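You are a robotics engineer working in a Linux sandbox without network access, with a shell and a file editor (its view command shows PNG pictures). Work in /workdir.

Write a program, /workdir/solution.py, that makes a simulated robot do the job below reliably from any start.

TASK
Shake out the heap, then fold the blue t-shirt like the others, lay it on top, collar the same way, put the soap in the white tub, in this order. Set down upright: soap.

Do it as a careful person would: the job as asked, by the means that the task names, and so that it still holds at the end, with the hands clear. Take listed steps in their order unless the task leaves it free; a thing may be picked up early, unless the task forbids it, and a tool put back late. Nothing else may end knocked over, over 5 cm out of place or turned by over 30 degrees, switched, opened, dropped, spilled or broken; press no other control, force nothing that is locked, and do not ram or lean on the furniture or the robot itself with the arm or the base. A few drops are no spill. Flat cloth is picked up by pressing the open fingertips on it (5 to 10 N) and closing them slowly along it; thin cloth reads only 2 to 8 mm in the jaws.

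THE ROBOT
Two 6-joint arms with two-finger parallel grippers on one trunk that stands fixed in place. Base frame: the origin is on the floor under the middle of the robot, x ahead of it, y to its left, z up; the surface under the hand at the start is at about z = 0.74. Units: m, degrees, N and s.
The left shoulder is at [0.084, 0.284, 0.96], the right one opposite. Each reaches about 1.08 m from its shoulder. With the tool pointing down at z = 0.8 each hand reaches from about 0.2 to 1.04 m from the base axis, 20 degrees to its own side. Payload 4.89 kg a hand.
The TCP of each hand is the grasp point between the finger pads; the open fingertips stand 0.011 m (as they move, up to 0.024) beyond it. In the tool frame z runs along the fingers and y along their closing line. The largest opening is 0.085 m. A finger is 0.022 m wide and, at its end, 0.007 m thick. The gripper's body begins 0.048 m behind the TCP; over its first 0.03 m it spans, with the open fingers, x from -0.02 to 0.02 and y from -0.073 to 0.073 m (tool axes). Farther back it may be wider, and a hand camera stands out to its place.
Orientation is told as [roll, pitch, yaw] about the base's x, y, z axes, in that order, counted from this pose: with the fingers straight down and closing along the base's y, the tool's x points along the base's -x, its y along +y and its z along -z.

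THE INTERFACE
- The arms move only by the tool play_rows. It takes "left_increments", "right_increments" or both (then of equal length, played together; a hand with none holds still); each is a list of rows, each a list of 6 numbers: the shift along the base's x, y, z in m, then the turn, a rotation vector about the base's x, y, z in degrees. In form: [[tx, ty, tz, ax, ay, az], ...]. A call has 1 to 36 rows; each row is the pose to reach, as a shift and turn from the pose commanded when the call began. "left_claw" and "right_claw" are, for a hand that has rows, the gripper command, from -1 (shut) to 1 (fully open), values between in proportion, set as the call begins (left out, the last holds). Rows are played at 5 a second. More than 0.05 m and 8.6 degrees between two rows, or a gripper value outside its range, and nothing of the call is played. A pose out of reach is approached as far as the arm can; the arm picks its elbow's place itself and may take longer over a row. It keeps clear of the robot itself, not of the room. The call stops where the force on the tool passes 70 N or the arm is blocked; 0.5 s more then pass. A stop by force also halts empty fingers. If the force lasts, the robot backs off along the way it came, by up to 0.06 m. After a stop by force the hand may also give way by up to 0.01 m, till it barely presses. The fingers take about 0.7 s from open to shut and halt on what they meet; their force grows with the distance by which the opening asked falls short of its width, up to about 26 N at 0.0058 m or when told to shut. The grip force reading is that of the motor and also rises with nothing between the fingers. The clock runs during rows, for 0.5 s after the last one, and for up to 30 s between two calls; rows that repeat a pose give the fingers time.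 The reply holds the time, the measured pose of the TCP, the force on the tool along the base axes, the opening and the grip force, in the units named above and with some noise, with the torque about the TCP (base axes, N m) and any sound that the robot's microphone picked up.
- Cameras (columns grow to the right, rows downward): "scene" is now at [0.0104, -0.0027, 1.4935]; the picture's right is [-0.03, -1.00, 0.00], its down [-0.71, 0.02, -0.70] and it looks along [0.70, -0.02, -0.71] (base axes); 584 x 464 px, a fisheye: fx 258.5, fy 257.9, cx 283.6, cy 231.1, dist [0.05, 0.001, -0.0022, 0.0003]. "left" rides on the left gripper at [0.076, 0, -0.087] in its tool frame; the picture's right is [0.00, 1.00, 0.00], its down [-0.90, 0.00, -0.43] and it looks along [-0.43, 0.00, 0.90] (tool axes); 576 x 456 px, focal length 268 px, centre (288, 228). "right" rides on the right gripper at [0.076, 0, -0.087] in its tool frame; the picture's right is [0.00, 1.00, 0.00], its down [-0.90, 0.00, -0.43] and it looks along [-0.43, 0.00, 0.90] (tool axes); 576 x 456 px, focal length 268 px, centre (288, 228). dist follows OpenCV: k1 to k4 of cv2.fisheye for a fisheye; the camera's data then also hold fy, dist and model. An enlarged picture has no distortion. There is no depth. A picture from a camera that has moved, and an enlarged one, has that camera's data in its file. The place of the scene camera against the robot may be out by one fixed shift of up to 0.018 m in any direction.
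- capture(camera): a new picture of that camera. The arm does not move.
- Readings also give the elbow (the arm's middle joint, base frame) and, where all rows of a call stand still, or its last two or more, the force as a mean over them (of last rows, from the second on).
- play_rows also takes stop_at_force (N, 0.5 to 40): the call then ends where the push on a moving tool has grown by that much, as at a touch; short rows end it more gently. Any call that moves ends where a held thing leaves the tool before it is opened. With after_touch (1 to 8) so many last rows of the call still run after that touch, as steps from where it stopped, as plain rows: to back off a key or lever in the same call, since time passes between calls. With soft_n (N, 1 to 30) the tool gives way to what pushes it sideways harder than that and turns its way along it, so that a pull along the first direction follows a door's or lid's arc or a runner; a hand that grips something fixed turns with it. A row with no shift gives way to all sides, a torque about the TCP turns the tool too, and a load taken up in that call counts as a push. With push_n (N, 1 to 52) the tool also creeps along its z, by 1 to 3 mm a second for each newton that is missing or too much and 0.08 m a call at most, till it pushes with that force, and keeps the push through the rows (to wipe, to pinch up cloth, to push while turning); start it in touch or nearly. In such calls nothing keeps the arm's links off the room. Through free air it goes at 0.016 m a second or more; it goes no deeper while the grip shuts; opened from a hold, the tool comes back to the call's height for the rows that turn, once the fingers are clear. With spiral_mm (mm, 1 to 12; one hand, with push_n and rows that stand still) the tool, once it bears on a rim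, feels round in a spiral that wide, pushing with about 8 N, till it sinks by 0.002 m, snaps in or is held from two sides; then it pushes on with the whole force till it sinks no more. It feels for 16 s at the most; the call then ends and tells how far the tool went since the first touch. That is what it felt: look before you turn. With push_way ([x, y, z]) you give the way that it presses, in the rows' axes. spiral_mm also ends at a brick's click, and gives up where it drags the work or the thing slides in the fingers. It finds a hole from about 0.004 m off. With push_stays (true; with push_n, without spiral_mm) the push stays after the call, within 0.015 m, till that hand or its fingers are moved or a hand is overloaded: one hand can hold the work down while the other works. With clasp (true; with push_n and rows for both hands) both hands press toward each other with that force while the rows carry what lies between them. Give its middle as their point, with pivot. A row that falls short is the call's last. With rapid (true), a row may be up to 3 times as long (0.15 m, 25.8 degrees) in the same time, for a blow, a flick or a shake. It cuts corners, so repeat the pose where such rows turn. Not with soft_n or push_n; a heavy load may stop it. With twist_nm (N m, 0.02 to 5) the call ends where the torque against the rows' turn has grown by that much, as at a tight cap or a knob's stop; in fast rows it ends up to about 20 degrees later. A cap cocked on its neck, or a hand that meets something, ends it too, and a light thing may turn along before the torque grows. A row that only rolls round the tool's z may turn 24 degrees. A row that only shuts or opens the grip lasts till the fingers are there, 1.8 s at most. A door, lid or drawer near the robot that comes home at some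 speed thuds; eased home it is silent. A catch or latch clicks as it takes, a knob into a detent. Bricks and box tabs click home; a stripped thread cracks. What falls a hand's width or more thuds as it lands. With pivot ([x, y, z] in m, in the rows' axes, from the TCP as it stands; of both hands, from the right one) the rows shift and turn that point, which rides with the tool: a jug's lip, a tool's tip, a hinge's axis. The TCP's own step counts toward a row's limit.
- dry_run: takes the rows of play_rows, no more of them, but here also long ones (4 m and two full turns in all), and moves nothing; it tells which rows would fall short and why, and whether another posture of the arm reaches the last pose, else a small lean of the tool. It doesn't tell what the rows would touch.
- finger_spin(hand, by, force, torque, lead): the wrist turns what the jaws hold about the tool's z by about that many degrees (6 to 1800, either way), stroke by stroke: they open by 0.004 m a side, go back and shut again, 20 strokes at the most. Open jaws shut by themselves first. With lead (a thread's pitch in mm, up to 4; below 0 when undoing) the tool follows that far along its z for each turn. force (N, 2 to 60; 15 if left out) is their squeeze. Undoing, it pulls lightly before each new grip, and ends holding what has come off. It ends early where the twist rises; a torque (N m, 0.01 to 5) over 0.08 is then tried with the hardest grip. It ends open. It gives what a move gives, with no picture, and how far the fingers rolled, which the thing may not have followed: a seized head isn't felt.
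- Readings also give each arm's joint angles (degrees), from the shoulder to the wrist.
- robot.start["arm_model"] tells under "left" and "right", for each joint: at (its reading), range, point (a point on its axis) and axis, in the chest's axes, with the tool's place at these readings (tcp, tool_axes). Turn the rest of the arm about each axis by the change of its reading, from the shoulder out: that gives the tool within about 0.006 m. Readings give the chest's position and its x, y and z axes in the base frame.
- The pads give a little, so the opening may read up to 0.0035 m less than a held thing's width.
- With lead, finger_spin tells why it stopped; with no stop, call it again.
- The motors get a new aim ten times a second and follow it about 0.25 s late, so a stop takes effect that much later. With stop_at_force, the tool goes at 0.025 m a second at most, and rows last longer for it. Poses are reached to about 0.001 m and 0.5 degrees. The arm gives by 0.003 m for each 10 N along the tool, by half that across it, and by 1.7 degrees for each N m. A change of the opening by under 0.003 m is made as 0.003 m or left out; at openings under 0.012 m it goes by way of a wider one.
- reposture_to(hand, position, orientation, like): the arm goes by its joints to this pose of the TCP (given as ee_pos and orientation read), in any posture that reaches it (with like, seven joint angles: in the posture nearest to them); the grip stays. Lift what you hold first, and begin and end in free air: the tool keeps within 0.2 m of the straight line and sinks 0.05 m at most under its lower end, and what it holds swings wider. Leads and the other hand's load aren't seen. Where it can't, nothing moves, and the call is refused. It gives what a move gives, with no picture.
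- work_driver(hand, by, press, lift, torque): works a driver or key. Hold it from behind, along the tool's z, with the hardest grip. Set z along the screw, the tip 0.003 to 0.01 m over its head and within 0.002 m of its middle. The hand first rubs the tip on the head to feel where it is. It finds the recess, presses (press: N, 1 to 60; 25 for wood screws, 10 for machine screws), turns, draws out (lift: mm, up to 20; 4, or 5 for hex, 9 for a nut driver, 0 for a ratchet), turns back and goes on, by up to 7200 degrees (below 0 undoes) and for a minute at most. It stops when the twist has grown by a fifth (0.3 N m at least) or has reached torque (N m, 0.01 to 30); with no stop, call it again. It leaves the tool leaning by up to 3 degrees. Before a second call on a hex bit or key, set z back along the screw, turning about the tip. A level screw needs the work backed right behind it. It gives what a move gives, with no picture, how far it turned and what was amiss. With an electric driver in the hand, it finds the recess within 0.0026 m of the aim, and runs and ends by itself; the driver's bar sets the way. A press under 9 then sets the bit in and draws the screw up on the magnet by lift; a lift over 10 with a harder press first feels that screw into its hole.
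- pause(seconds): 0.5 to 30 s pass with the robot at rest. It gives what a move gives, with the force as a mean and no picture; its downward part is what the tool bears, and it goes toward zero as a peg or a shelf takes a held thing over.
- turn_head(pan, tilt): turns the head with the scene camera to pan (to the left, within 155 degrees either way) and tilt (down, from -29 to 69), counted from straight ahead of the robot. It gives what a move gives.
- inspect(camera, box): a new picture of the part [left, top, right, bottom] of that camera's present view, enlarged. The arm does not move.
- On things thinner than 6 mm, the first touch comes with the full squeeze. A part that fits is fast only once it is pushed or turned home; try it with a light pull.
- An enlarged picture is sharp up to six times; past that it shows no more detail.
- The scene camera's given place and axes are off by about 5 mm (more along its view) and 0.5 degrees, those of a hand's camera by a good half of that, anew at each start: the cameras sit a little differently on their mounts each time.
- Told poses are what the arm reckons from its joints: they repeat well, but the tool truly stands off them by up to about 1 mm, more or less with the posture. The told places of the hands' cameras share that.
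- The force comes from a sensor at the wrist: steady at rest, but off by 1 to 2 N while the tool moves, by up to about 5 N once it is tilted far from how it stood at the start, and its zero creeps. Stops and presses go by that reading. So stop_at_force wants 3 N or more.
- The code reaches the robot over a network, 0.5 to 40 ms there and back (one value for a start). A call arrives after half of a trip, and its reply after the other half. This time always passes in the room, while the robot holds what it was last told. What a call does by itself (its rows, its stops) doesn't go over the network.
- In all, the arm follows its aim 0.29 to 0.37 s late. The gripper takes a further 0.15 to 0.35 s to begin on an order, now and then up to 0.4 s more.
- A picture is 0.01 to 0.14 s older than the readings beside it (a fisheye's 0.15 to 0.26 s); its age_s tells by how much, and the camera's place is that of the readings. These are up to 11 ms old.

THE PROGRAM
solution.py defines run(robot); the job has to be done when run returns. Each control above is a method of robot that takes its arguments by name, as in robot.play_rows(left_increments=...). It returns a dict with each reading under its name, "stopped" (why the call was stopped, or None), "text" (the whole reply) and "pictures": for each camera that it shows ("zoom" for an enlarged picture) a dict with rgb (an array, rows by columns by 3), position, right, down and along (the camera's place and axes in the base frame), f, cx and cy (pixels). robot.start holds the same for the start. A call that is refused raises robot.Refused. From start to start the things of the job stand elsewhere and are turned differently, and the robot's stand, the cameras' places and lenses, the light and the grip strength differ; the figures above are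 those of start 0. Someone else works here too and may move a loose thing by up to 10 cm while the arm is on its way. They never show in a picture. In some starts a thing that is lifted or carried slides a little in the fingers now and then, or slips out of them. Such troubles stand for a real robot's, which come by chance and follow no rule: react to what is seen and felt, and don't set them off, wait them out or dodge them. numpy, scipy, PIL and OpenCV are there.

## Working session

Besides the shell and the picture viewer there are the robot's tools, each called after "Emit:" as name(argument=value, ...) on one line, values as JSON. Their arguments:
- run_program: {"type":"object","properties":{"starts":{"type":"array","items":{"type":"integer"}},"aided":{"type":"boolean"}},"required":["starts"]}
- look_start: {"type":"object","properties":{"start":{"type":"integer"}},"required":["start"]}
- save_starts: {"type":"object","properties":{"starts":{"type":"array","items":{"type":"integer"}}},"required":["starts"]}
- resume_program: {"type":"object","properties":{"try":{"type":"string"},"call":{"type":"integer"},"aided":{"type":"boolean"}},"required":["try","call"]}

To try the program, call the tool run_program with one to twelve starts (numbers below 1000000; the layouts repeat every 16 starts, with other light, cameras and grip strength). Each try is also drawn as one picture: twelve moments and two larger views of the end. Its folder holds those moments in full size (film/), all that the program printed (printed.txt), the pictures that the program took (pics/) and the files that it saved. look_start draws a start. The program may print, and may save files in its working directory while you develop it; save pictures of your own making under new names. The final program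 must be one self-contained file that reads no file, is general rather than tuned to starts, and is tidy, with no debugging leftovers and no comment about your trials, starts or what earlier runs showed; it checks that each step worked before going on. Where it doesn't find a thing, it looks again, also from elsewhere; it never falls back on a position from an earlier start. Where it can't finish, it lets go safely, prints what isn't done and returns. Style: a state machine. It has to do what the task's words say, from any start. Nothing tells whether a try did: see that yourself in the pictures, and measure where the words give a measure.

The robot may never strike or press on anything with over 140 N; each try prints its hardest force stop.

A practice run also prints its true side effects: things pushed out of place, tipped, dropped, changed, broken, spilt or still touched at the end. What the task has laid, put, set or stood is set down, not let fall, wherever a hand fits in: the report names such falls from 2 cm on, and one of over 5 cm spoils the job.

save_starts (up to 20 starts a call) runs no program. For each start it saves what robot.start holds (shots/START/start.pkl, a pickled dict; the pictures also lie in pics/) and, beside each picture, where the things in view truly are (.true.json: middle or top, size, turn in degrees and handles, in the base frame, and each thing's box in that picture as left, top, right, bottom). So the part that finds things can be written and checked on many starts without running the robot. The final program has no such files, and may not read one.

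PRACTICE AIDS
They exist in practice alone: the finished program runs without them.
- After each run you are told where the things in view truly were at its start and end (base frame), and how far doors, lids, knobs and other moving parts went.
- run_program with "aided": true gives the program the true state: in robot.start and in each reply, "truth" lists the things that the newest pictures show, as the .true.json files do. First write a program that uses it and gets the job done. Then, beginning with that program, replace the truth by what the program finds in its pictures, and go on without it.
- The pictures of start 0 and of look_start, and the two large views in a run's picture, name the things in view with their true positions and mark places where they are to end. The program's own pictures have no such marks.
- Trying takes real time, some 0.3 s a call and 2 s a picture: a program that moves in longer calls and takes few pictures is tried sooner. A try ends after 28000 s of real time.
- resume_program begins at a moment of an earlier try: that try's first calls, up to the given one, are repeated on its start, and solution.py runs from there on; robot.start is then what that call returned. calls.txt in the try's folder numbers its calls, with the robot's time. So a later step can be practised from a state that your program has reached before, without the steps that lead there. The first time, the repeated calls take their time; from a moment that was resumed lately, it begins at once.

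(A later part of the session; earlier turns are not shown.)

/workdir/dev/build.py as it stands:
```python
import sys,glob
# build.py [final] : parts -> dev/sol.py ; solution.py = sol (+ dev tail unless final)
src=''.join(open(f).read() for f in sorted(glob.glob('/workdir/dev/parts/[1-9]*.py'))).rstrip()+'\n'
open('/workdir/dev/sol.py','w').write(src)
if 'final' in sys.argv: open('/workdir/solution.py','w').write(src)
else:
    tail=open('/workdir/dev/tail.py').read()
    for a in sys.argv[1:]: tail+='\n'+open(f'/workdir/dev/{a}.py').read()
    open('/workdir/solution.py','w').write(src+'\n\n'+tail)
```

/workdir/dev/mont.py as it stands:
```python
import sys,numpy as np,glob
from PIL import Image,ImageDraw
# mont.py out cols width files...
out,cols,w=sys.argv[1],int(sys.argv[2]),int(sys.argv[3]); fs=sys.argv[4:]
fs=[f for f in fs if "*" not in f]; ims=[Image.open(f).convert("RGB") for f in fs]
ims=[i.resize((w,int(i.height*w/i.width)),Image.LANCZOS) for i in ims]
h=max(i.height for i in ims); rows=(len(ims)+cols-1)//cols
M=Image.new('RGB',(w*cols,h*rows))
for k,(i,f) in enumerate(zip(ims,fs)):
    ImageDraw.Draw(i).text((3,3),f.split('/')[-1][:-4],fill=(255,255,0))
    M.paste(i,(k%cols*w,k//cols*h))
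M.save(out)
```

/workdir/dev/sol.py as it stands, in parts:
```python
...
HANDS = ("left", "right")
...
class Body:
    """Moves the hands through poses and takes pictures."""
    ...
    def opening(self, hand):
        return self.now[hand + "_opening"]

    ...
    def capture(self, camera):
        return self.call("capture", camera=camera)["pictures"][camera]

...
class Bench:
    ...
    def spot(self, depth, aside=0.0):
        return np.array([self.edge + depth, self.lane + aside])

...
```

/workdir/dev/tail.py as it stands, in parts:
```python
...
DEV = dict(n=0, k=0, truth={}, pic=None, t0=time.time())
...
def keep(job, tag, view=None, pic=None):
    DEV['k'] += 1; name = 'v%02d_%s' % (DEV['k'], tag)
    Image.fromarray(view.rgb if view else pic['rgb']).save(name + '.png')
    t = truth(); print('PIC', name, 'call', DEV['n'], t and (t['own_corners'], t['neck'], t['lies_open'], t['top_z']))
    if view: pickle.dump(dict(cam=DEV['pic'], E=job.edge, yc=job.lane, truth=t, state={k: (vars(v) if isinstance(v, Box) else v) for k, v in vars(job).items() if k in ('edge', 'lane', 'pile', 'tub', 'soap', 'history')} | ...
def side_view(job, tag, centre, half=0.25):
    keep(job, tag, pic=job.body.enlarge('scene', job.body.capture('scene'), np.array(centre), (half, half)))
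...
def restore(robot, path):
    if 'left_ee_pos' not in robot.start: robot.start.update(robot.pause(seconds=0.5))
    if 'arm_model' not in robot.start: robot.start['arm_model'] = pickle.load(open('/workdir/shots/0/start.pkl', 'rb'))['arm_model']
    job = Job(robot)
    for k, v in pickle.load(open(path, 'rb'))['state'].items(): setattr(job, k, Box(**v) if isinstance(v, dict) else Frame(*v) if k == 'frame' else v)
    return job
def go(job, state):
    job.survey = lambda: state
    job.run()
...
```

View /workdir/dev/v/a.png

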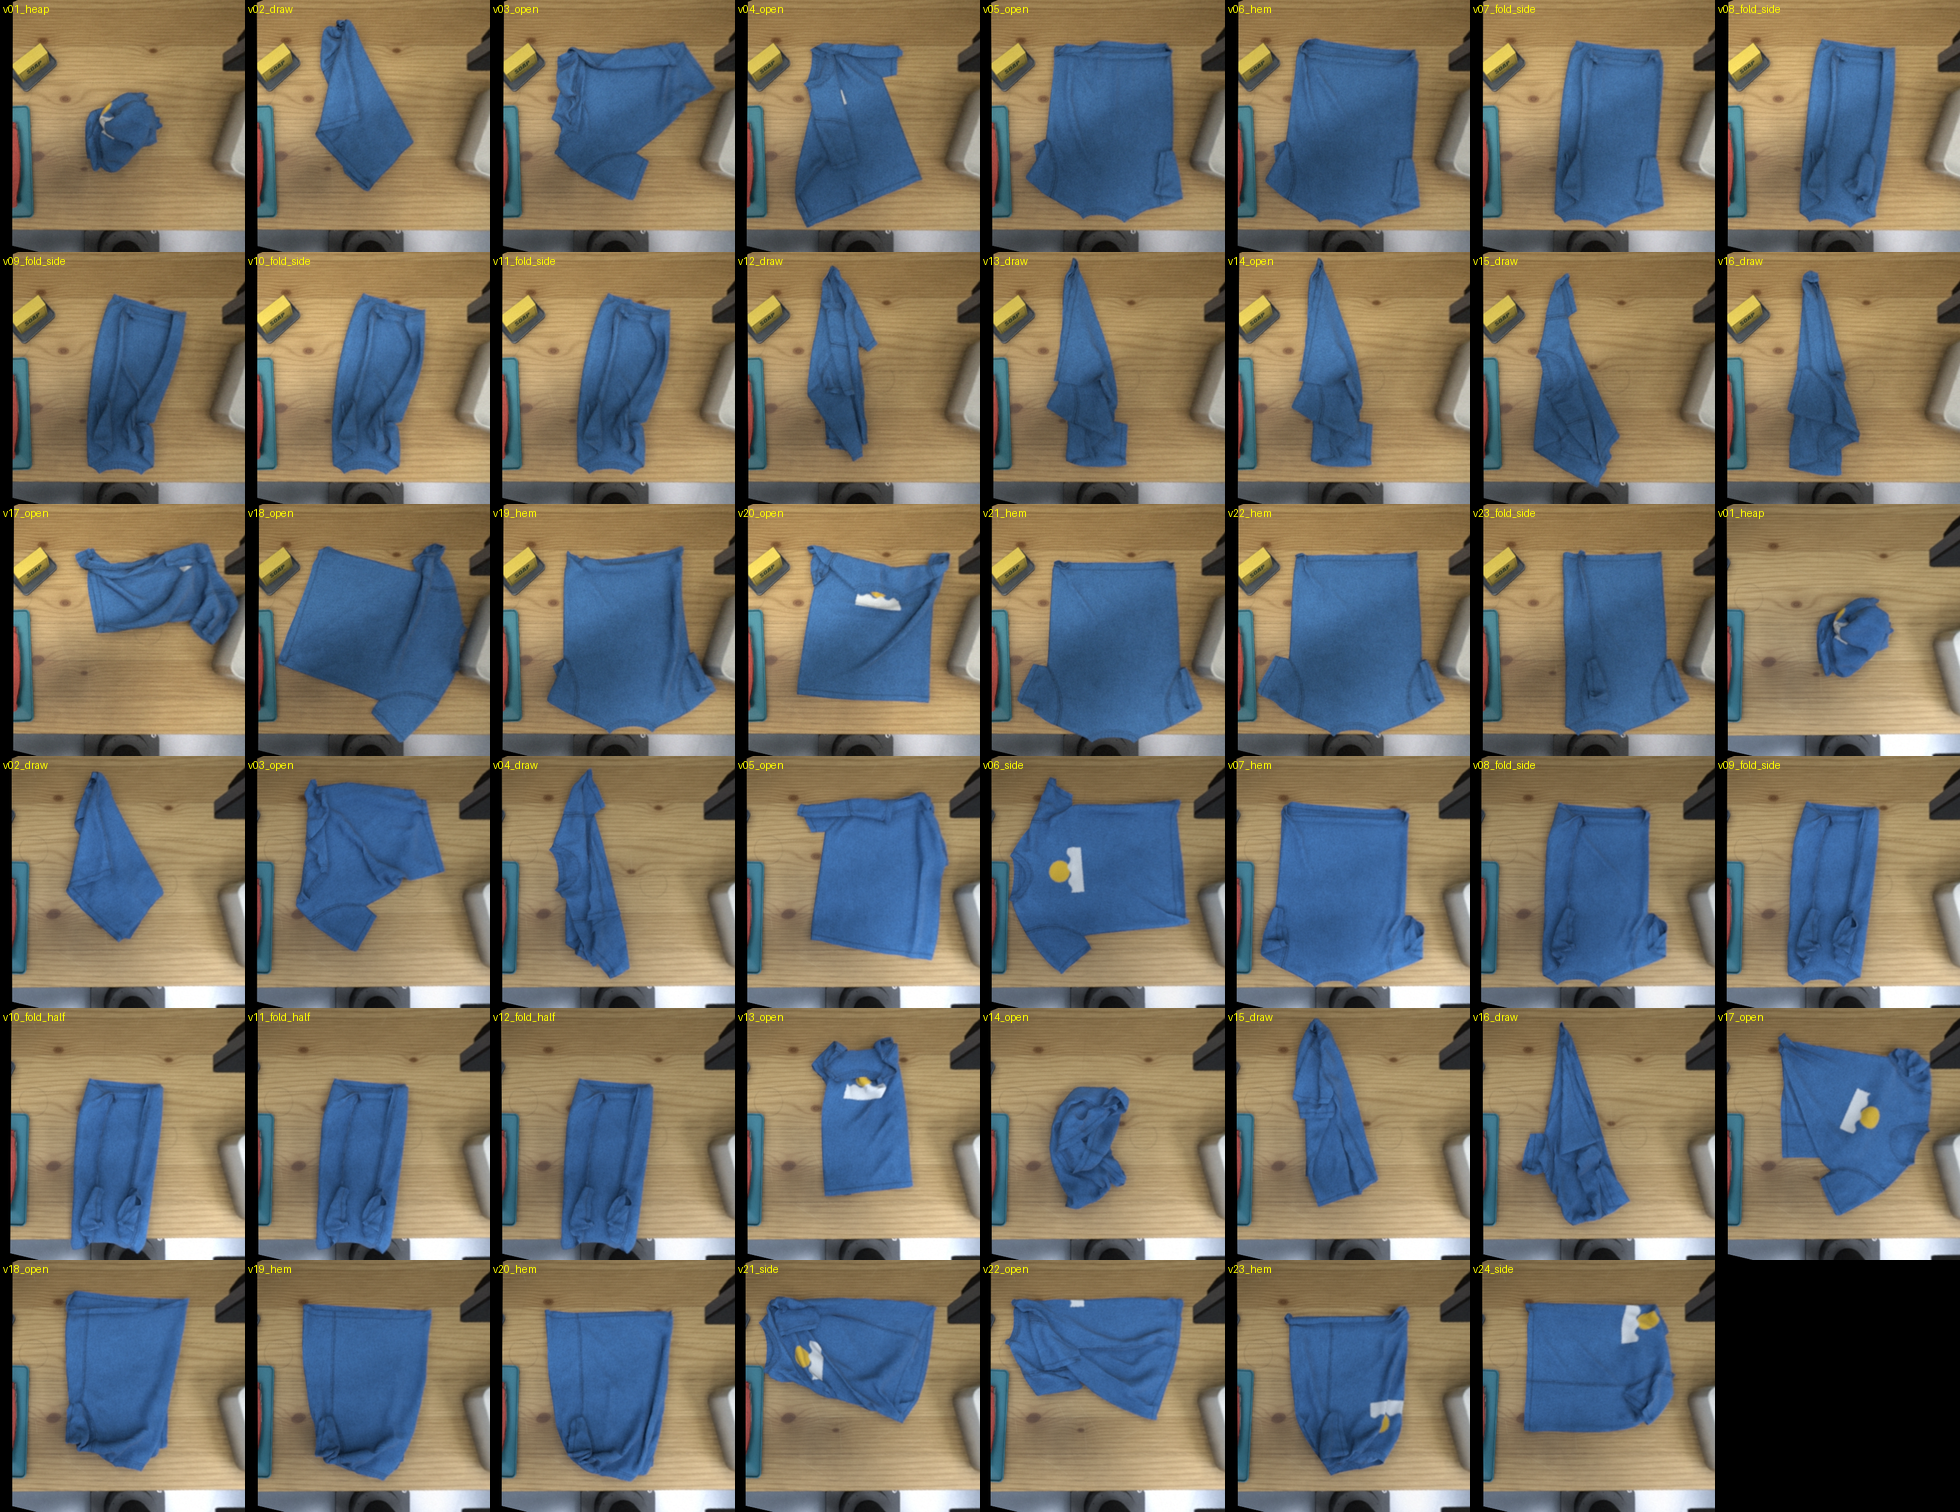

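View /workdir/dev/v/b.png

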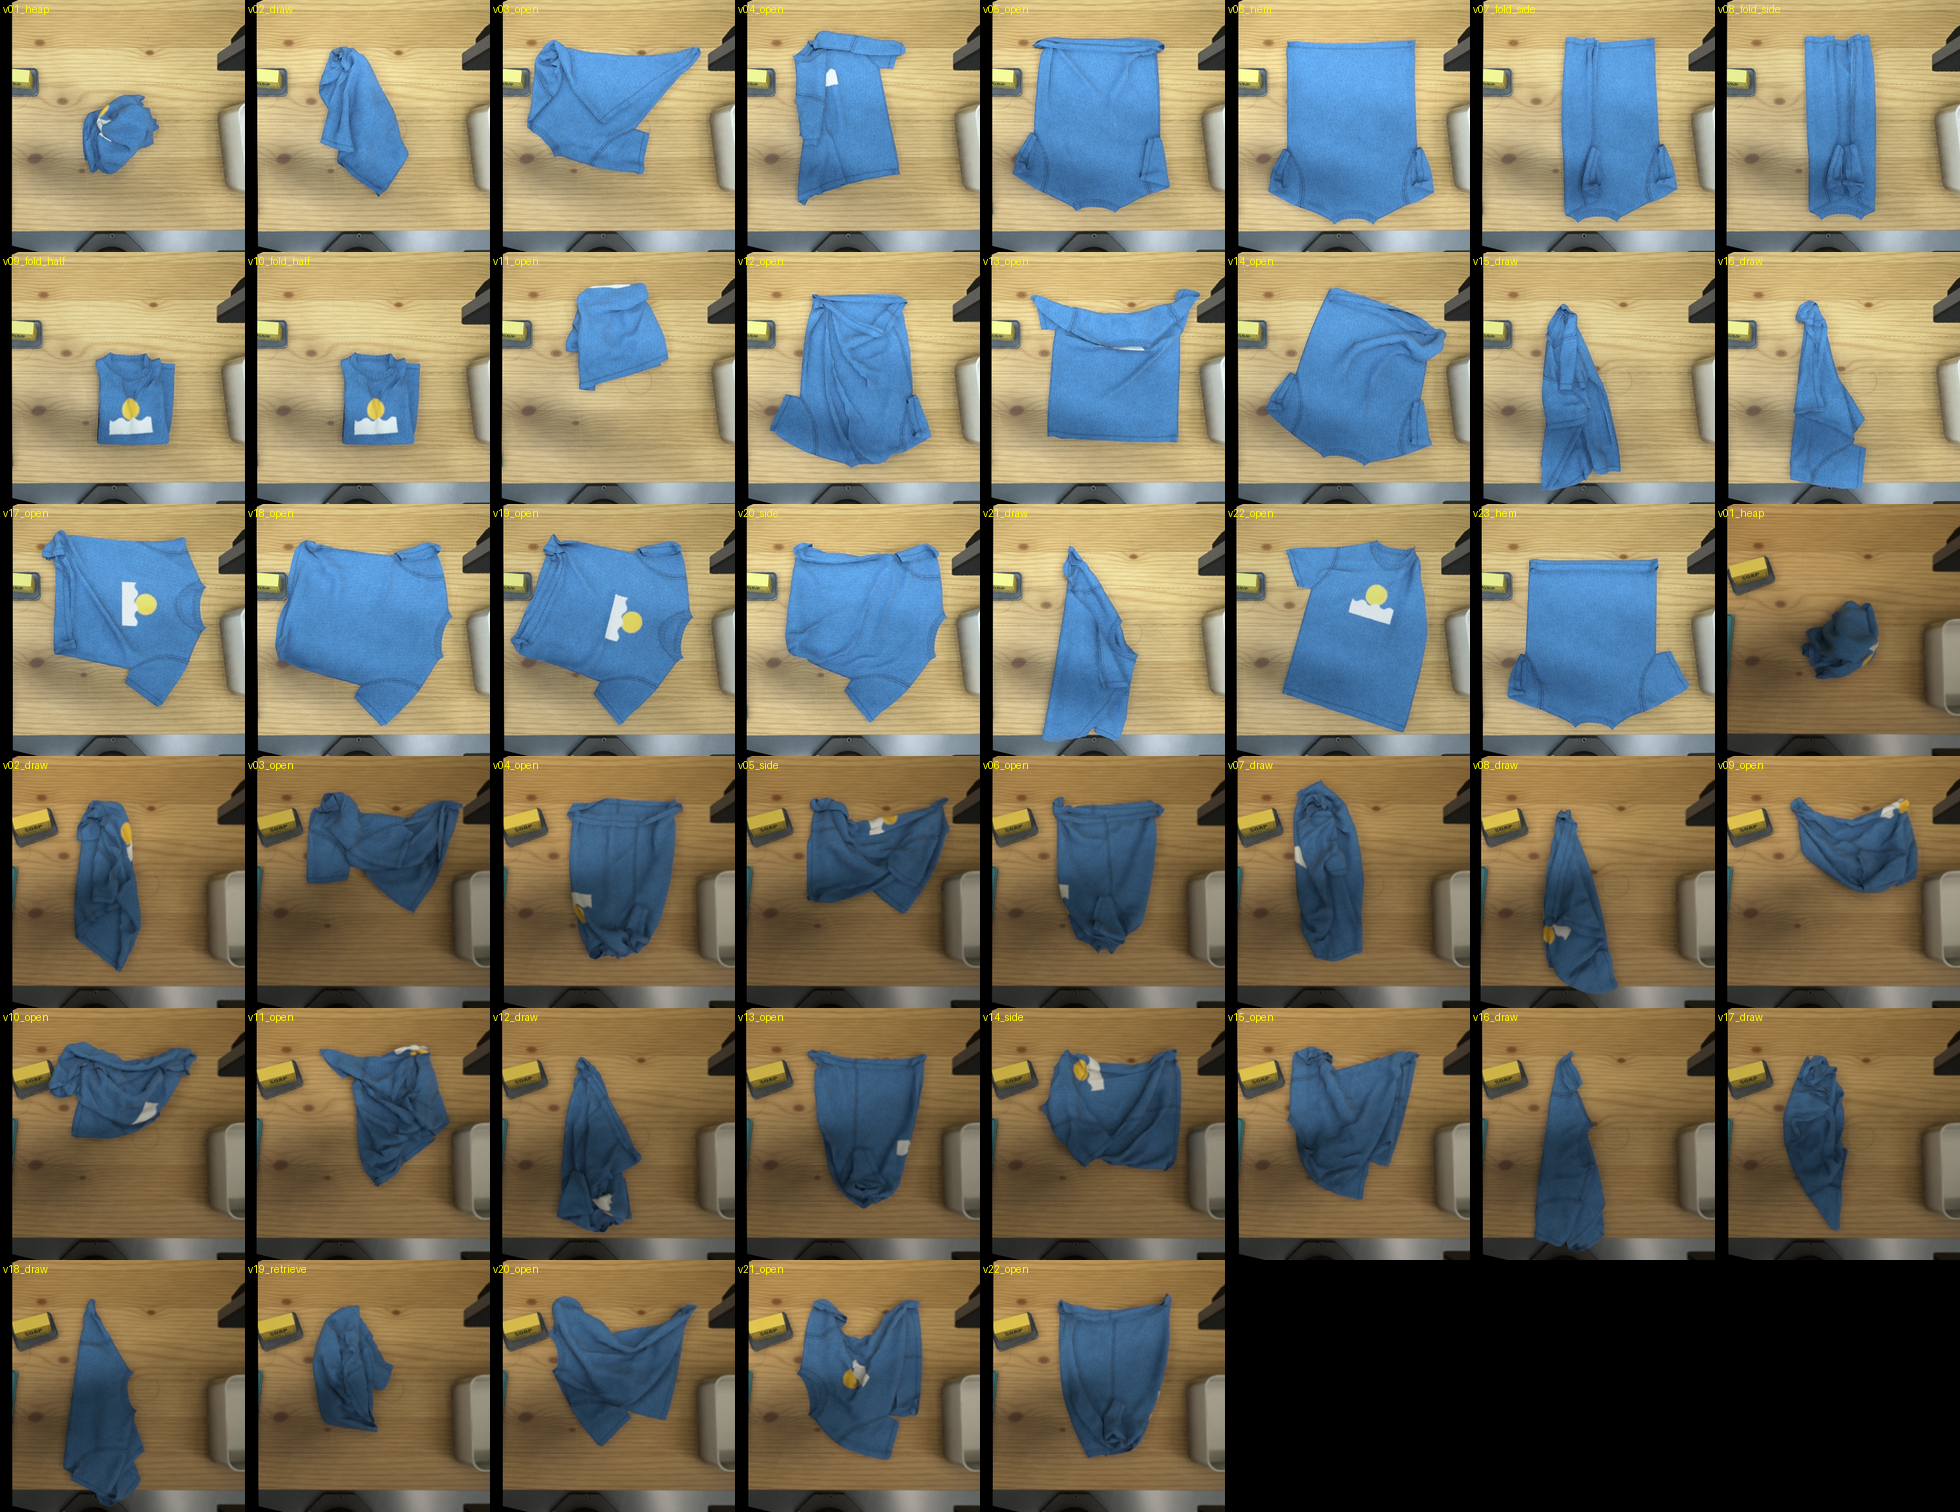

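```bash
cd /workdir; python3 dev/mont.py dev/v/a.png 4 490 runs/031_start60/v0[6-9]*.png runs/031_start57/v0[7-9]*.png runs/031_start57/v10*.png runs/031_start53/v0[7-9]*.png runs/031_start53/v10*.png;  grep -A60 "STATE check_strip" runs/031_start60/log.txt | head -64 | cut -c1-200
```

```text
STATE check_strip  t155 real 1334 call 79
STATE fold_side  t155 real 1334 call 79
  #80 t159 l(0.989 0.277 0.008|1 9 0) F0,-0,-0 o31.8 r(0.619 0.319 0.011|91 -0 27) F0,1,1 o31.4
  #81 t161 l(0.991 0.276 0.002|1 9 -0) F-2,-1,7 o31.8 r(0.619 0.322 0.007|91 -0 27) F0,-1,6 o31.8
  #82 t167 l(0.991 0.277 0.003|1 9 0) F1,-1,6 o2.2 r(0.620 0.324 0.007|90 -0 27) F1,0,8 o4.4
  #83 t171 l(0.992 0.164 0.013|1 24 28) F1,0,1 o2.2 r(0.621 0.138 0.020|91 -1 40) F0,1,2 o4.4
  #84 t172 l(0.993 0.165 0.013|1 24 28) F2,-0,3 o25.2 r(0.621 0.137 0.020|91 -1 40) F0,0,2 o25.2
  #85 t174 l(0.992 0.125 0.072|1 30 26) F2,-1,0 o25.2 r(0.622 0.117 0.080|91 -1 40) F-0,0,1 o25.2
STATE check_strip  t174 real 1478 call 85
  #86 t177 l(0.704 0.194 0.460|-90 0 -0) F0,-0,-0 o85.1 r(0.726 -0.281 0.420|90 -0 0) F0,1,-0 o85.1
PIC v07_fold_side call 89 None
  lane 0.120 hem None print False tub [ 0.726 -0.302] soap [0.902 0.403] open 0.68
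SPAN 0.05:(-0.146 0.091) 0.12:(-0.208 0.091) 0.20:(-0.185 0.095) 0.30:(-0.162 0.095) 0.40:(-0.157 0.091) 0.46:(-0.156 0.085) len 0.499
STATE fold_side  t177 real 1485 call 89
  #90 t182 l(0.627 -0.086 0.007|-90 -0 -0) F0,-1,-1 o31.8 r(0.996 -0.034 0.011|30 23 13) F1,1,1 o32.6
  #91 t184 l(0.627 -0.087 0.003|-90 0 -0) F-0,0,7 o31.8 r(1.000 -0.032 0.006|30 23 13) F0,-0,7 o32.6
  #92 t190 l(0.628 -0.087 0.003|-90 0 -0) F1,0,6 o5.6 r(1.000 -0.031 0.006|30 24 14) F-1,2,8 o2.2
  #93 t193 l(0.626 0.074 0.021|-90 -0 -40) F-1,0,-1 o5.2 r(1.000 0.049 0.013|30 39 4) F1,-0,3 o1.9
  #94 t195 l(0.626 0.074 0.021|-90 -0 -40) F-2,1,-1 o25.2 r(0.999 0.048 0.013|30 39 4) F2,0,2 o24.8
  #95 t196 l(0.626 0.094 0.081|-90 -0 -40) F-3,1,-1 o25.2 r(1.000 0.089 0.073|30 46 8) F2,1,-0 o25.2
STATE check_strip  t196 real 1644 call 95
  #96 t199 l(0.703 0.190 0.460|-90 0 0) F0,-1,-0 o85.1 r(0.726 -0.282 0.420|90 0 -0) F0,0,0 o84.7
PIC v08_fold_side call 99 None
  lane 0.125 hem None print False tub [ 0.726 -0.301] soap [0.902 0.403] open 0.48
SPAN 0.05:(-0.093 0.084) 0.12:(-0.096 0.084) 0.20:(-0.096 0.086) 0.30:(-0.095 0.089) 0.40:(-0.092 0.092) 0.46:(-0.085 0.092) len 0.489
STATE fold_half  t199 real 1652 call 99
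  #100 t203 l(0.561 0.179 0.011|-89 4 -0) F-0,-0,0 o44.4 r(0.561 0.043 0.011|91 4 0) F0,0,1 o44.0
  #101 t205 l(0.562 0.179 0.001|-89 4 -0) F-1,1,8 o44.4 r(0.561 0.043 0.001|91 3 0) F-1,-1,10 o44.4
  #102 t211 l(0.563 0.179 0.004|-89 4 -0) F1,-0,7 o6.3 r(0.562 0.043 0.003|91 4 0) F1,2,7 o7.0
  #103 t213 l(0.382 0.178 0.019|-89 4 -0) F-0,-1,-0 o5.6 r(0.381 0.041 0.018|91 4 0) F1,1,0 o3.3
  #104 t217 l(0.806 0.183 0.022|-89 -29 -4) F1,0,-0 o5.6 r(0.809 0.047 0.023|90 -15 15) F-1,1,2 o3.7
  #105 t219 l(0.805 0.183 0.022|-89 -29 -4) F0,1,-1 o24.4 r(0.809 0.047 0.022|90 -15 15) F-0,0,1 o25.5
  #106 t221 l(0.856 0.183 0.082|-89 -17 -7) F-0,0,-1 o24.4 r(0.859 0.047 0.082|91 -6 20) F-1,0,1 o25.5
STATE check_packet  t221 real 1857 call 106
  #107 t223 l(0.703 0.195 0.460|-90 0 0) F0,-0,-1 o84.7 r(0.725 -0.281 0.420|90 0 0) F0,0,1 o85.1
PIC v09_fold_half call 110 None
  lane 0.125 hem None print True tub [ 0.727 -0.301] soap [0.902 0.403] open 0.25
PACKET size [0.236 0.195] model [0.232 0.189] out 0.013 fill 0.973 sun [0.143 0.019] offset [ 0.027 -0.463] turn -5.5
The fold is not neat: collar to the side
STATE examine  t223 real 1863 call 110
  #111 t225 l(0.703 0.195 0.460|-90 -0 0) F-0,0,-1 o84.7 r(0.727 -0.281 0.420|90 0 0) F-0,0,1 o85.1
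PIC v10_fold_half call 114 None
  lane 0.125 hem None print True tub [ 0.726 -0.301] soap [0.902 0.403] open 0.26
STATE spread open t225 real 1868 call 114
  #115 t229 l(0.621 0.177 0.008|-49 -0 -0) F1,-1,1 o34.4 r(0.623 0.017 0.010|43 -0 -0) F0,0,2 o34.4
  #116 t231 l(0.622 0.177 0.006|-49 0 -0) F-1,0,7 o34.4 r(0.622 0.017 0.006|43 -0 -0) F0,1,5 o34.8
  #117 t233 l(0.622 0.176 0.007|-49 0 -1) F-1,-4,7 o3.7 r(0.622 0.018 0.007|43 -0 -0) F-1,3,7 o4.4
  #118 t236 l(0.603 0.204 0.576|-49 0 0) F0,-3,-1 o3.7 r(0.603 0.045 0.576|43 11 9) F0,3,0 o3.7
  #119 t237 l(0.603 0.206 0.576|-49 -0 -0) F-0,-4,-1 o3.7 r(0.603 0.042 0.577|43 10 9) F1,5,0 o3.7 stopped in row 1 (left hand): the force on the tool changed by as much as was asked; the commanded po
  #120 t240 l(0.603 0.203 0.602|-49 0 0) F0,-2,-0 o3.7 r(0.604 0.047 0.600|43 14 11) F0,2,0 o3.7
  #121 t247 l(0.983 0.202 0.015|-49 8 -2) F-1,-1,2 o3.7 r(0.983 0.050 0.017|43 27 14) F-0,2,6 o3.7
  #122 t249 l(0.983 0.202 0.014|-49 8 -2) F0,-0,0 o29.6 r(0.983 0.050 0.019|43 27 14) F2,0,2 o29.6
  #123 t250 l(1.014 0.217 0.074|-49 15 -3) F-0,-1,-0 o29.6 r(1.015 0.033 0.074|43 34 17) F1,1,0 o29.6
STATE examine  t250 real 2148 call 123
  #124 t253 l(0.703 0.196 0.460|-90 -0 0) F-0,-1,0 o85.1 r(0.726 -0.280 0.420|90 0 -0) F0,-0,1 o84.7
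PIC v11_open call 127 None
  lane 0.120 hem None print False tub [ 0.726 -0.301] soap [0.902 0.403] open 0.30
STATE spread open t253 real 2153 call 127
  #128 t257 l(0.768 0.199 0.009|-46 0 0) F1,-1,0 o34.4 r(0.844 -0.005 0.009|67 -0 0) F0,0,0 o34.0
  #129 t259 l(0.769 0.199 0.003|-46 0 0) F1,-0,6 o34.4 r(0.844 -0.005 0.003|67 -0 0) F0,1,6 o34.0
  #130 t264 l(0.769 0.198 0.004|-46 0 -0) F0,0,7 o5.9 r(0.844 -0.004 0.004|67 -0 1) F-1,0,6 o1.9
  #131 t267 l(0.602 0.228 0.575|-66 0 0) F-1,-1,-1 o5.2 r(0.604 0.011 0.576|46 9 7) F0,1,0 o1.9
  #132 t269 l(0.603 0.240 0.577|-66 -0 -0) F0,-3,-0 o5.6 r(0.603 0.001 0.577|47 8 6) F0,3,0 o1.9 stopped in row 1 (left hand): the force on the tool changed by as much as was asked; the commanded pose
  #133 t272 l(0.603 0.234 0.600|-66 0 0) F0,-2,-0 o5.2 r(0.604 0.006 0.601|46 11 8) F0,2,0 o1.9
```

View /workdir/dev/v/a.png

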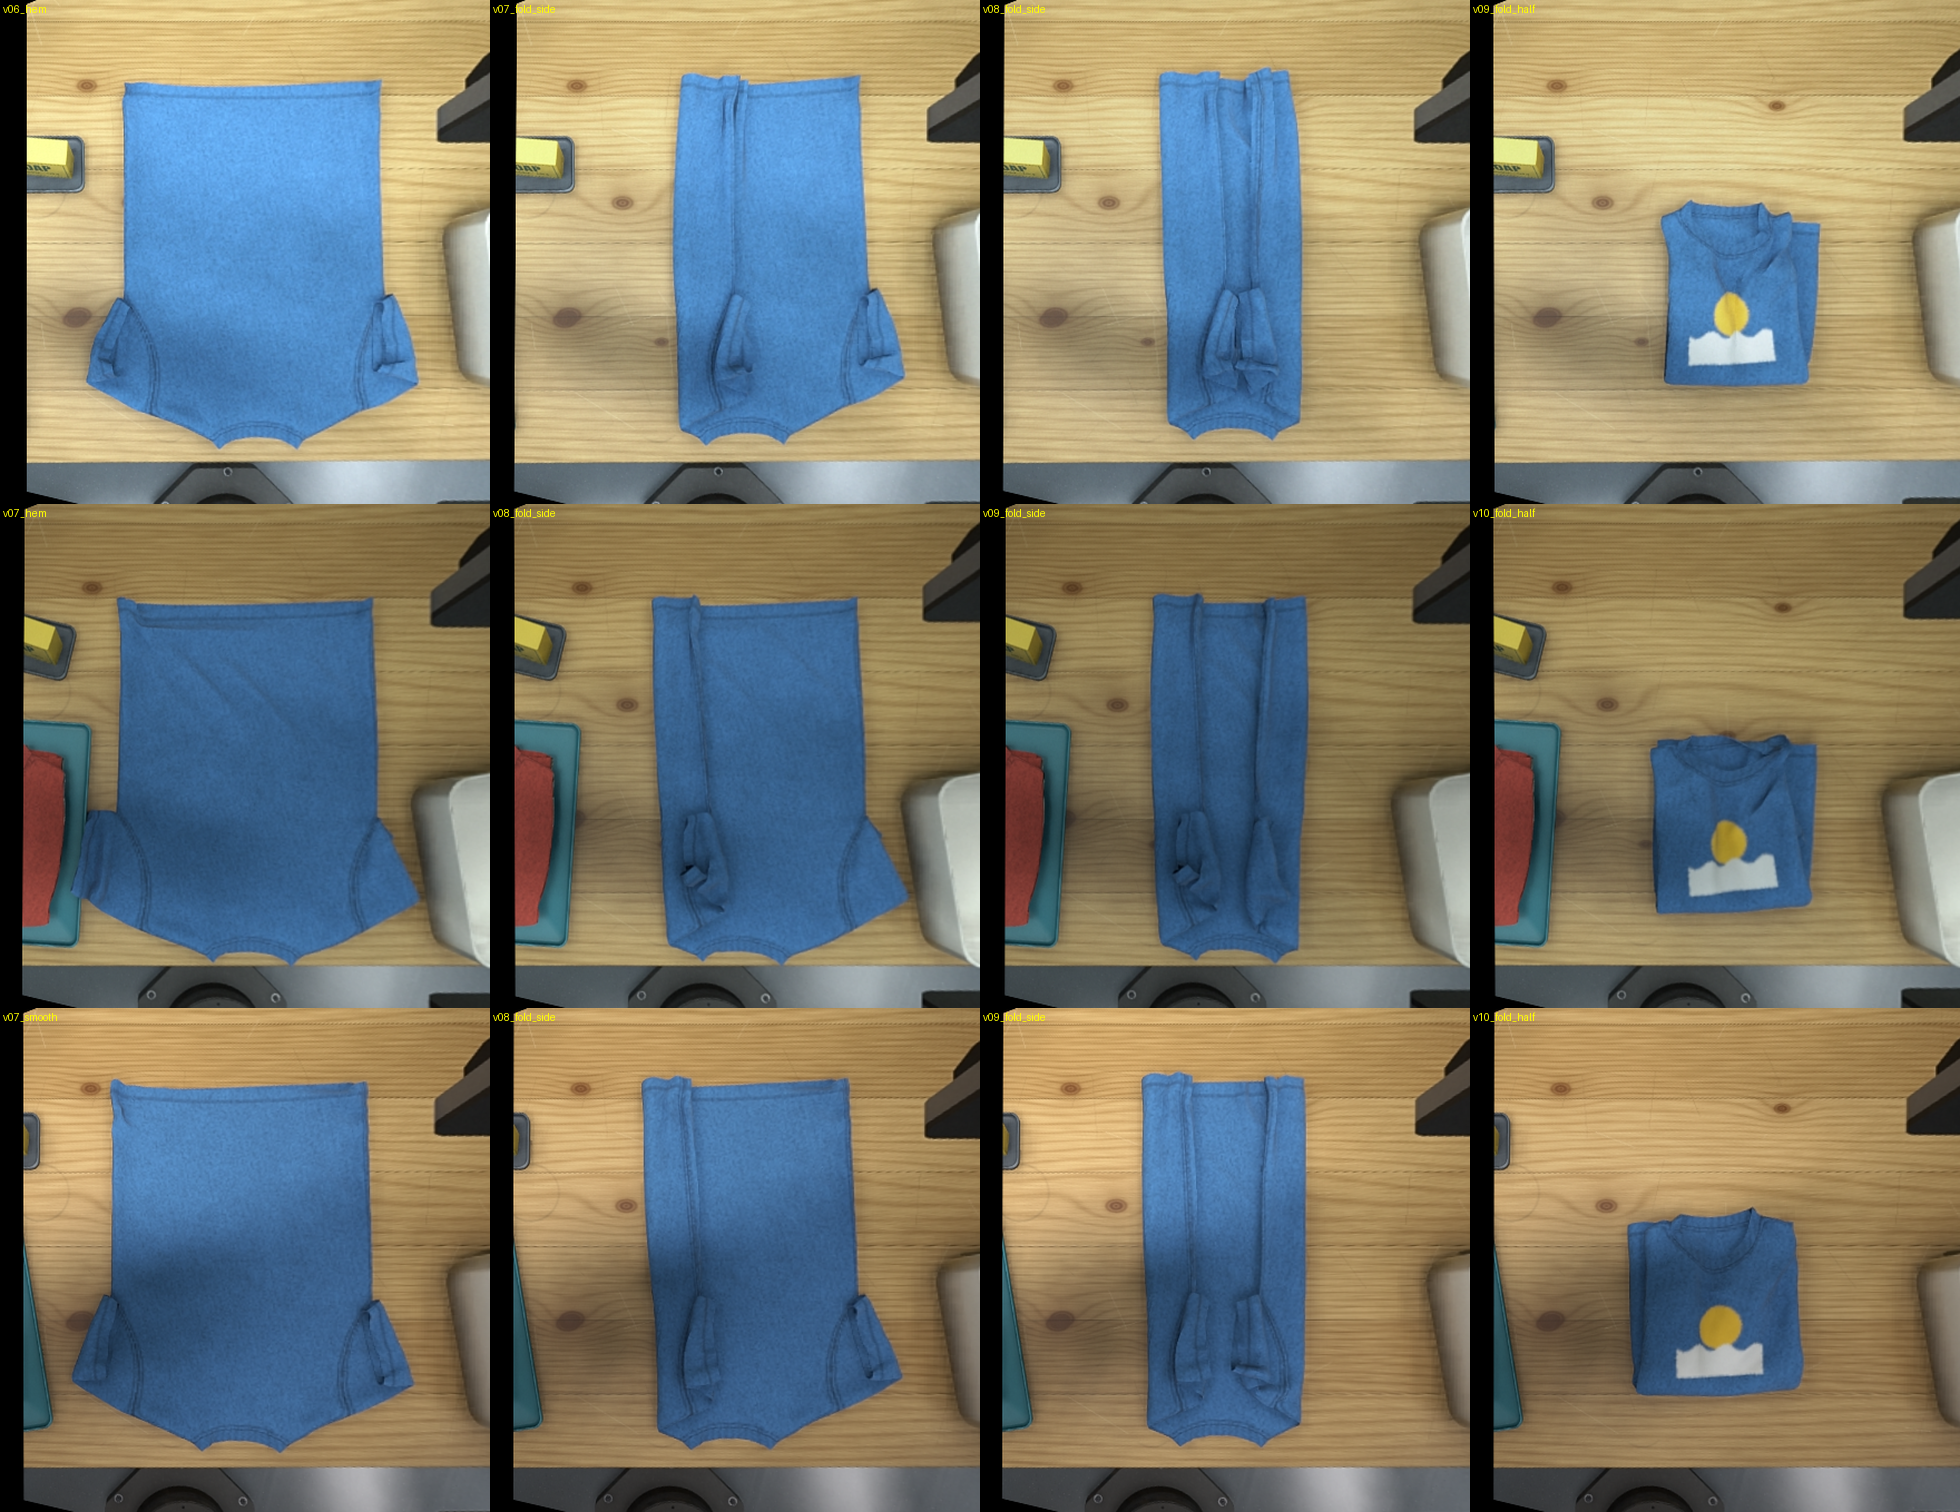

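```bash
cd /workdir; for s in 48 53 57 59; do echo == $s; grep -A7 "STATE fold_half" runs/031_start$s/log.txt | cut -c1-420 | grep -v "^--"; done; echo; grep -B2 "spread: a move ended" runs/031_start*/log.txt | cut -c1-600
```

```text
== 48
STATE fold_half  t276 real 2082 call 137
  #138 t279 l(0.379 0.209 0.011|-90 4 0) F0,1,0 o44.4 r(0.377 0.072 0.011|90 4 0) F-1,-0,-1 o44.4
  #139 t281 l(0.380 0.209 0.000|-90 4 0) F-1,1,6 o45.2 r(0.378 0.072 -0.000|90 4 0) F-2,1,7 o44.8
  #140 t284 l(0.381 0.208 0.003|-90 4 0) F1,1,7 o4.0 r(0.379 0.073 0.004|90 4 0) F1,1,8 o3.6
  #141 t285 l(0.295 0.209 0.018|-90 4 0) F0,2,-0 o3.6 r(0.293 0.071 0.019|90 4 0) F0,0,-1 o3.2
  #142 t289 l(0.719 0.188 0.022|-90 -40 2) F1,2,1 o3.6 r(0.721 0.053 0.022|90 -29 10) F-1,-0,0 o3.2
  #143 t291 l(0.718 0.189 0.022|-90 -40 2) F0,2,0 o25.6 r(0.721 0.053 0.022|90 -29 10) F-1,-1,-0 o25.2
  #144 t292 l(0.768 0.189 0.082|-90 -32 -1) F0,1,-1 o25.6 r(0.771 0.054 0.082|90 -20 15) F-1,-1,-2 o25.2
== 53
STATE fold_half  t186 real 1486 call 99
  #100 t189 l(0.507 0.059 0.011|-90 4 0) F0,0,0 o44.3 r(0.511 -0.095 0.012|90 4 -0) F1,-0,1 o44.3
  #101 t191 l(0.508 0.059 0.000|-90 4 -0) F-1,1,8 o44.8 r(0.512 -0.095 0.002|90 4 0) F1,-0,2 o44.3
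  #102 t197 l(0.509 0.059 0.003|-90 5 -0) F2,2,9 o6.7 r(0.513 -0.095 0.003|90 4 -0) F3,-1,7 o4.1
  #103 t199 l(0.328 0.059 0.018|-90 4 -0) F0,0,0 o5.7 r(0.332 -0.097 0.017|90 4 -0) F1,0,0 o3.5
  #104 t204 l(0.750 0.053 0.022|-90 -32 -4) F-0,-0,-1 o5.7 r(0.747 -0.100 0.022|90 -34 3) F-0,2,1 o3.5
  #105 t205 l(0.750 0.054 0.022|-90 -32 -4) F0,0,-1 o25.7 r(0.747 -0.100 0.022|90 -35 3) F-0,2,1 o24.8
  #106 t206 l(0.799 0.054 0.081|-90 -21 -9) F0,1,-1 o25.7 r(0.796 -0.100 0.082|90 -24 8) F0,1,1 o24.8
STATE fold_half  t362 real 2897 call 182
  #183 t365 l(0.478 0.056 0.012|-92 4 -0) F-0,0,0 o44.3 r(0.473 -0.098 0.011|88 4 -0) F1,-2,1 o44.3
  #184 t367 l(0.479 0.056 0.000|-92 4 -0) F-1,2,8 o44.8 r(0.474 -0.098 -0.001|87 4 -0) F0,-2,7 o44.8
  #185 t373 l(0.479 0.057 0.004|-92 5 0) F1,1,7 o6.5 r(0.475 -0.098 0.003|87 4 0) F2,0,8 o4.9
  #186 t375 l(0.310 0.064 0.019|-92 4 0) F0,0,-0 o4.9 r(0.306 -0.091 0.019|87 4 0) F1,-1,1 o4.3
  #187 t380 l(0.713 0.042 0.021|-92 -35 -1) F0,0,-1 o4.9 r(0.705 -0.113 0.022|88 -40 2) F-0,1,1 o4.3
  #188 t381 l(0.713 0.041 0.022|-92 -35 -1) F1,0,-1 o24.8 r(0.705 -0.113 0.022|88 -40 2) F-0,1,1 o25.1
  #189 t382 l(0.763 0.039 0.082|-92 -26 -5) F0,0,-1 o24.8 r(0.755 -0.116 0.082|88 -32 5) F-0,1,1 o25.1
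== 57
STATE fold_half  t214 real 1835 call 104
  #105 t218 l(0.490 0.144 0.012|-88 4 0) F-0,0,1 o44.0 r(0.482 -0.001 0.012|91 4 -0) F1,1,-0 o44.8
  #106 t221 l(0.490 0.145 0.004|-88 4 0) F0,-1,0 o44.0 r(0.484 0.000 0.001|91 4 0) F0,-1,5 o44.4
  #107 t226 l(0.491 0.144 0.004|-88 4 0) F1,0,7 o6.0 r(0.485 0.001 0.004|91 4 -0) F2,-0,7 o7.2
  #108 t228 l(0.310 0.140 0.020|-88 4 0) F1,-0,1 o5.6 r(0.303 -0.004 0.019|91 4 -0) F1,1,0 o3.6
  #109 t233 l(0.721 0.146 0.021|-88 -40 -0) F-2,1,-0 o5.2 r(0.735 0.002 0.021|91 -30 6) F-2,0,-2 o3.6
  #110 t234 l(0.721 0.147 0.021|-88 -40 -0) F-3,1,-0 o25.2 r(0.735 0.002 0.021|91 -30 6) F-2,-0,-2 o25.6
  #111 t235 l(0.771 0.148 0.081|-88 -31 -4) F0,1,-1 o25.2 r(0.785 0.003 0.081|91 -20 12) F-1,0,-2 o25.6
== 59
STATE fold_half  t205 real 1702 call 106
  #107 t209 l(0.384 0.333 0.011|-94 4 -0) F-0,-0,1 o44.3 r(0.381 0.182 0.011|86 4 -1) F0,0,1 o44.7
  #108 t211 l(0.384 0.333 0.001|-94 4 -0) F-1,0,2 o44.3 r(0.382 0.182 0.000|86 4 -0) F-1,-0,7 o44.7
  #109 t214 l(0.385 0.333 0.004|-94 4 -0) F1,0,6 o3.2 r(0.382 0.182 0.004|86 4 -1) F1,0,7 o4.4
  #110 t216 l(0.336 0.336 0.020|-94 4 -0) F1,-0,0 o3.2 r(0.326 0.186 0.018|86 4 -1) F1,0,0 o4.0 left hand out of reach, approached as far as the arm can: row 3 (row 3: the arm would meet the robot's body; short by 0.008 m and 0.0 degrees)
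fold_half: a move ended early: out of reach
  #111 t217 l(0.336 0.336 0.020|-94 4 -0) F1,-0,0 o39.9 r(0.326 0.186 0.018|86 4 -1) F1,0,0 o39.9
STATE check_packet  t217 real 1795 call 111

runs/031_start48/log.txt-STATE spread open t110 real 936 call 56
runs/031_start48/log.txt-  #57 t115 l(0.875 0.215 0.131|-180 8 -1) F-0,0,-0 o34.4 r(0.538 0.274 0.110|-66 -4 8) F-1,-0,-0 o34.0 left hand out of reach, approached as far as the arm can: row 9 (row 9: joint 6 at its end (1 is at the shoulder); short by 0.031 m and 7.0 degrees)
runs/031_start48/log.txt:spread: a move ended early: out of reach
--
runs/031_start55/log.txt-STATE spread open t257 real 2144 call 139
runs/031_start55/log.txt-  #140 t262 l(0.905 0.236 0.115|-179 9 0) F-0,-1,0 o34.4 r(0.551 0.279 0.110|-73 -3 9) F0,-0,0 o34.4 left hand out of reach, approached as far as the arm can: row 10 (row 10: joint 6 at its end (1 is at the shoulder); short by 0.007 m and 2.0 degrees)
runs/031_start55/log.txt:spread: a move ended early: out of reach
```

```bash
cd /workdir; cat > dev/x8.py <<'E'
def main(robot):
    job = restore(robot, '/workdir/runs/031_start60/v08_fold_side.pkl'); job.history = ['hem', 'fold_side', 'fold_side']; job.MOST_ACTIONS = 4
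    _move = Body.move
    def move(s, paths, *a, **k):
        watch = DEV.get('state') == 'fold_half' and all(s.opening(h) < 0.015 for h in HANDS)
        def shots(tag):
            side_view(job, tag, job.spot(0.2), 0.3)
            for h in HANDS: keep(job, tag + '_' + h, pic=s.capture(h))
        if watch and len(paths['left']) > 4:
            shots('drawn'); _move(s, {h: p[:3] for h, p in paths.items()}, *a, **k); shots('mid')
            r = _move(s, {h: p[3:] for h, p in paths.items()}, *a, **k); shots('end'); return r
        if watch: shots('held')
        return _move(s, paths, *a, **k)
    Body.move = move
    go(job, job.check_strip)
E
python3 dev/build.py x8; sed -n 97,101p runs/031_start60/calls.txt
```

```text
97 198.8 s capture
98 198.9 s capture
99 199.0 s inspect
100 202.9 s play_rows
101 205.0 s play_rows
```

Emit:
resume_program(try="031_start60", call=99, aided=true)

```text
start 60: the program ran to its end; ended at 225 s after 29 calls; force stops 0; side effects: none; picture: runs/032_start60/film.png
truly, at the start (base frame, m): blue t-shirt middle [0.765, 0.13, 0.775], its own corners (two of the hem, then the upper outer ends) [[0.684, 0.135, 0.742], [0.76, 0.153, 0.741], [0.782, 0.032, 0.741], [0.704, 0.203, 0.743]], the middle of its top edge [0.856, 0.077, 0.741], 17% lying open; soap middle [0.901, 0.401, 0.772], turned 85.0 degrees; wash tub top [0.731, -0.302, 0.744], turned -83.0 degrees; folded red t-shirt middle [0.672, 0.564, 0.775], turned -84.0 degrees; folded white t-shirt middle [0.682, 0.571, 0.754], turned -86.0 degrees; t-shirt tray middle [0.676, 0.565, 0.746], turned -85.0 degrees; white tub middle [0.731, -0.302, 0.777], turned -83.0 degrees; small dish middle [0.901, 0.401, 0.745], turned 90.0 degrees
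truly, at the end (base frame, m): blue t-shirt middle [0.72, 0.107, 0.754], its own corners (two of the hem, then the upper outer ends) [[0.826, 0.114, 0.748], [0.827, 0.064, 0.75], [0.736, 0.066, 0.748], [0.694, 0.163, 0.754]], the middle of its top edge [0.846, 0.113, 0.75], 25% lying open; soap middle [0.901, 0.401, 0.772], turned 85.0 degrees; wash tub top [0.731, -0.302, 0.744], turned -83.0 degrees
```

```bash
cd /workdir; cut -c1-250 runs/032_start60/log.txt; python3 dev/mont.py dev/v/a.png 5 390 runs/032_start60/v*.png
```

```text
STATE check_strip  t199 real 907 call 0
  #1 t200 l(0.704 0.194 0.460|-90 -0 0) F0,-1,-0 o85.1 r(0.726 -0.282 0.420|90 0 0) F0,-0,0 o84.7
PIC v01_fold_side call 4 ([[1.018, 0.13, 0.759], [1.015, 0.085, 0.763], [0.631, 0.101, 0.767], [0.629, 0.125, 0.761]], [0.544, 0.109, 0.742], 0.49, 0.775)
  lane 0.120 hem None print False tub [ 0.726 -0.301] soap [0.902 0.403] open 0.48
SPAN 0.05:(-0.094 0.085) 0.12:(-0.095 0.083) 0.20:(-0.096 0.086) 0.30:(-0.096 0.088) 0.40:(-0.092 0.091) 0.46:(-0.085 0.092) len 0.489
STATE fold_half  t200 real 914 call 4
  #5 t204 l(0.559 0.179 0.011|-89 4 -0) F-0,-0,1 o44.4 r(0.562 0.043 0.011|91 4 0) F-0,0,1 o44.0
  #6 t207 l(0.560 0.179 0.001|-89 4 -0) F-2,1,9 o44.4 r(0.563 0.043 0.001|91 4 0) F0,-0,6 o44.0
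  #7 t209 l(0.561 0.179 0.003|-89 5 -0) F0,-0,8 o4.1 r(0.564 0.043 0.004|91 4 0) F2,2,6 o4.1
PIC v02_held call 9 ([[1.006, 0.132, 0.758], [1.006, 0.08, 0.76], [0.615, 0.098, 0.768], [0.613, 0.124, 0.761]], [0.552, 0.111, 0.743], 0.47, 0.775)
PIC v03_held_left call 10 ([[1.006, 0.132, 0.758], [1.006, 0.08, 0.76], [0.615, 0.098, 0.768], [0.613, 0.124, 0.761]], [0.552, 0.111, 0.743], 0.47, 0.775)
PIC v04_held_right call 11 ([[1.006, 0.132, 0.758], [1.006, 0.08, 0.76], [0.615, 0.098, 0.768], [0.613, 0.124, 0.761]], [0.552, 0.111, 0.743], 0.47, 0.775)
  #12 t212 l(0.380 0.177 0.018|-89 4 -0) F-0,-2,-1 o3.7 r(0.383 0.041 0.018|91 4 0) F0,0,0 o4.1
PIC v05_drawn call 14 ([[0.824, 0.12, 0.758], [0.824, 0.065, 0.757], [0.434, 0.094, 0.764], [0.432, 0.123, 0.76]], [0.372, 0.109, 0.758], 0.46, 0.775)
PIC v06_drawn_left call 15 ([[0.824, 0.12, 0.758], [0.824, 0.065, 0.757], [0.434, 0.094, 0.764], [0.432, 0.123, 0.76]], [0.372, 0.109, 0.758], 0.46, 0.774)
PIC v07_drawn_right call 16 ([[0.824, 0.12, 0.758], [0.824, 0.065, 0.757], [0.434, 0.094, 0.763], [0.432, 0.123, 0.76]], [0.372, 0.109, 0.758], 0.46, 0.774)
  #17 t215 l(0.594 0.181 0.171|-89 -18 -0) F1,-0,-1 o3.7 r(0.595 0.044 0.171|91 -18 -0) F-0,1,0 o4.1
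PIC v08_mid call 19 ([[0.824, 0.121, 0.758], [0.824, 0.064, 0.757], [0.669, 0.079, 0.798], [0.632, 0.164, 0.78]], [0.586, 0.113, 0.914], 0.29, 0.925)
PIC v09_mid_left call 20 ([[0.824, 0.121, 0.758], [0.824, 0.064, 0.757], [0.669, 0.078, 0.798], [0.626, 0.17, 0.78]], [0.586, 0.113, 0.914], 0.29, 0.925)
PIC v10_mid_right call 21 ([[0.824, 0.121, 0.758], [0.824, 0.064, 0.757], [0.669, 0.077, 0.798], [0.635, 0.159, 0.78]], [0.586, 0.113, 0.914], 0.29, 0.925)
  #22 t219 l(0.808 0.184 0.022|-89 -27 -5) F-0,-0,-0 o3.7 r(0.809 0.049 0.023|91 -15 15) F-1,1,2 o4.1
PIC v11_end call 24 ([[0.827, 0.118, 0.756], [0.826, 0.063, 0.756], [0.736, 0.066, 0.748], [0.695, 0.163, 0.754]], [0.8, 0.116, 0.77], 0.24, 0.777)
PIC v12_end_left call 25 ([[0.827, 0.118, 0.756], [0.826, 0.063, 0.756], [0.736, 0.066, 0.748], [0.695, 0.163, 0.754]], [0.8, 0.116, 0.77], 0.24, 0.776)
PIC v13_end_right call 26 ([[0.827, 0.118, 0.756], [0.826, 0.063, 0.756], [0.736, 0.066, 0.748], [0.695, 0.163, 0.754]], [0.8, 0.116, 0.77], 0.24, 0.776)
  #27 t221 l(0.807 0.184 0.021|-89 -27 -5) F1,1,-1 o24.8 r(0.809 0.049 0.022|91 -15 15) F-1,0,1 o25.2
  #28 t222 l(0.858 0.184 0.081|-89 -17 -7) F-0,-0,-1 o24.8 r(0.858 0.048 0.081|91 -6 20) F0,0,1 o25.2
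  #29 t225 l(0.480 0.700 0.400|-90 0 -0) F-0,-0,-0 o85.1 r(0.480 -0.699 0.401|90 -0 0) F0,1,1 o85.1
Not done: shake out the heap, fold the shirt, lay it on the pile, put the soap in the tub
END real 1123
```

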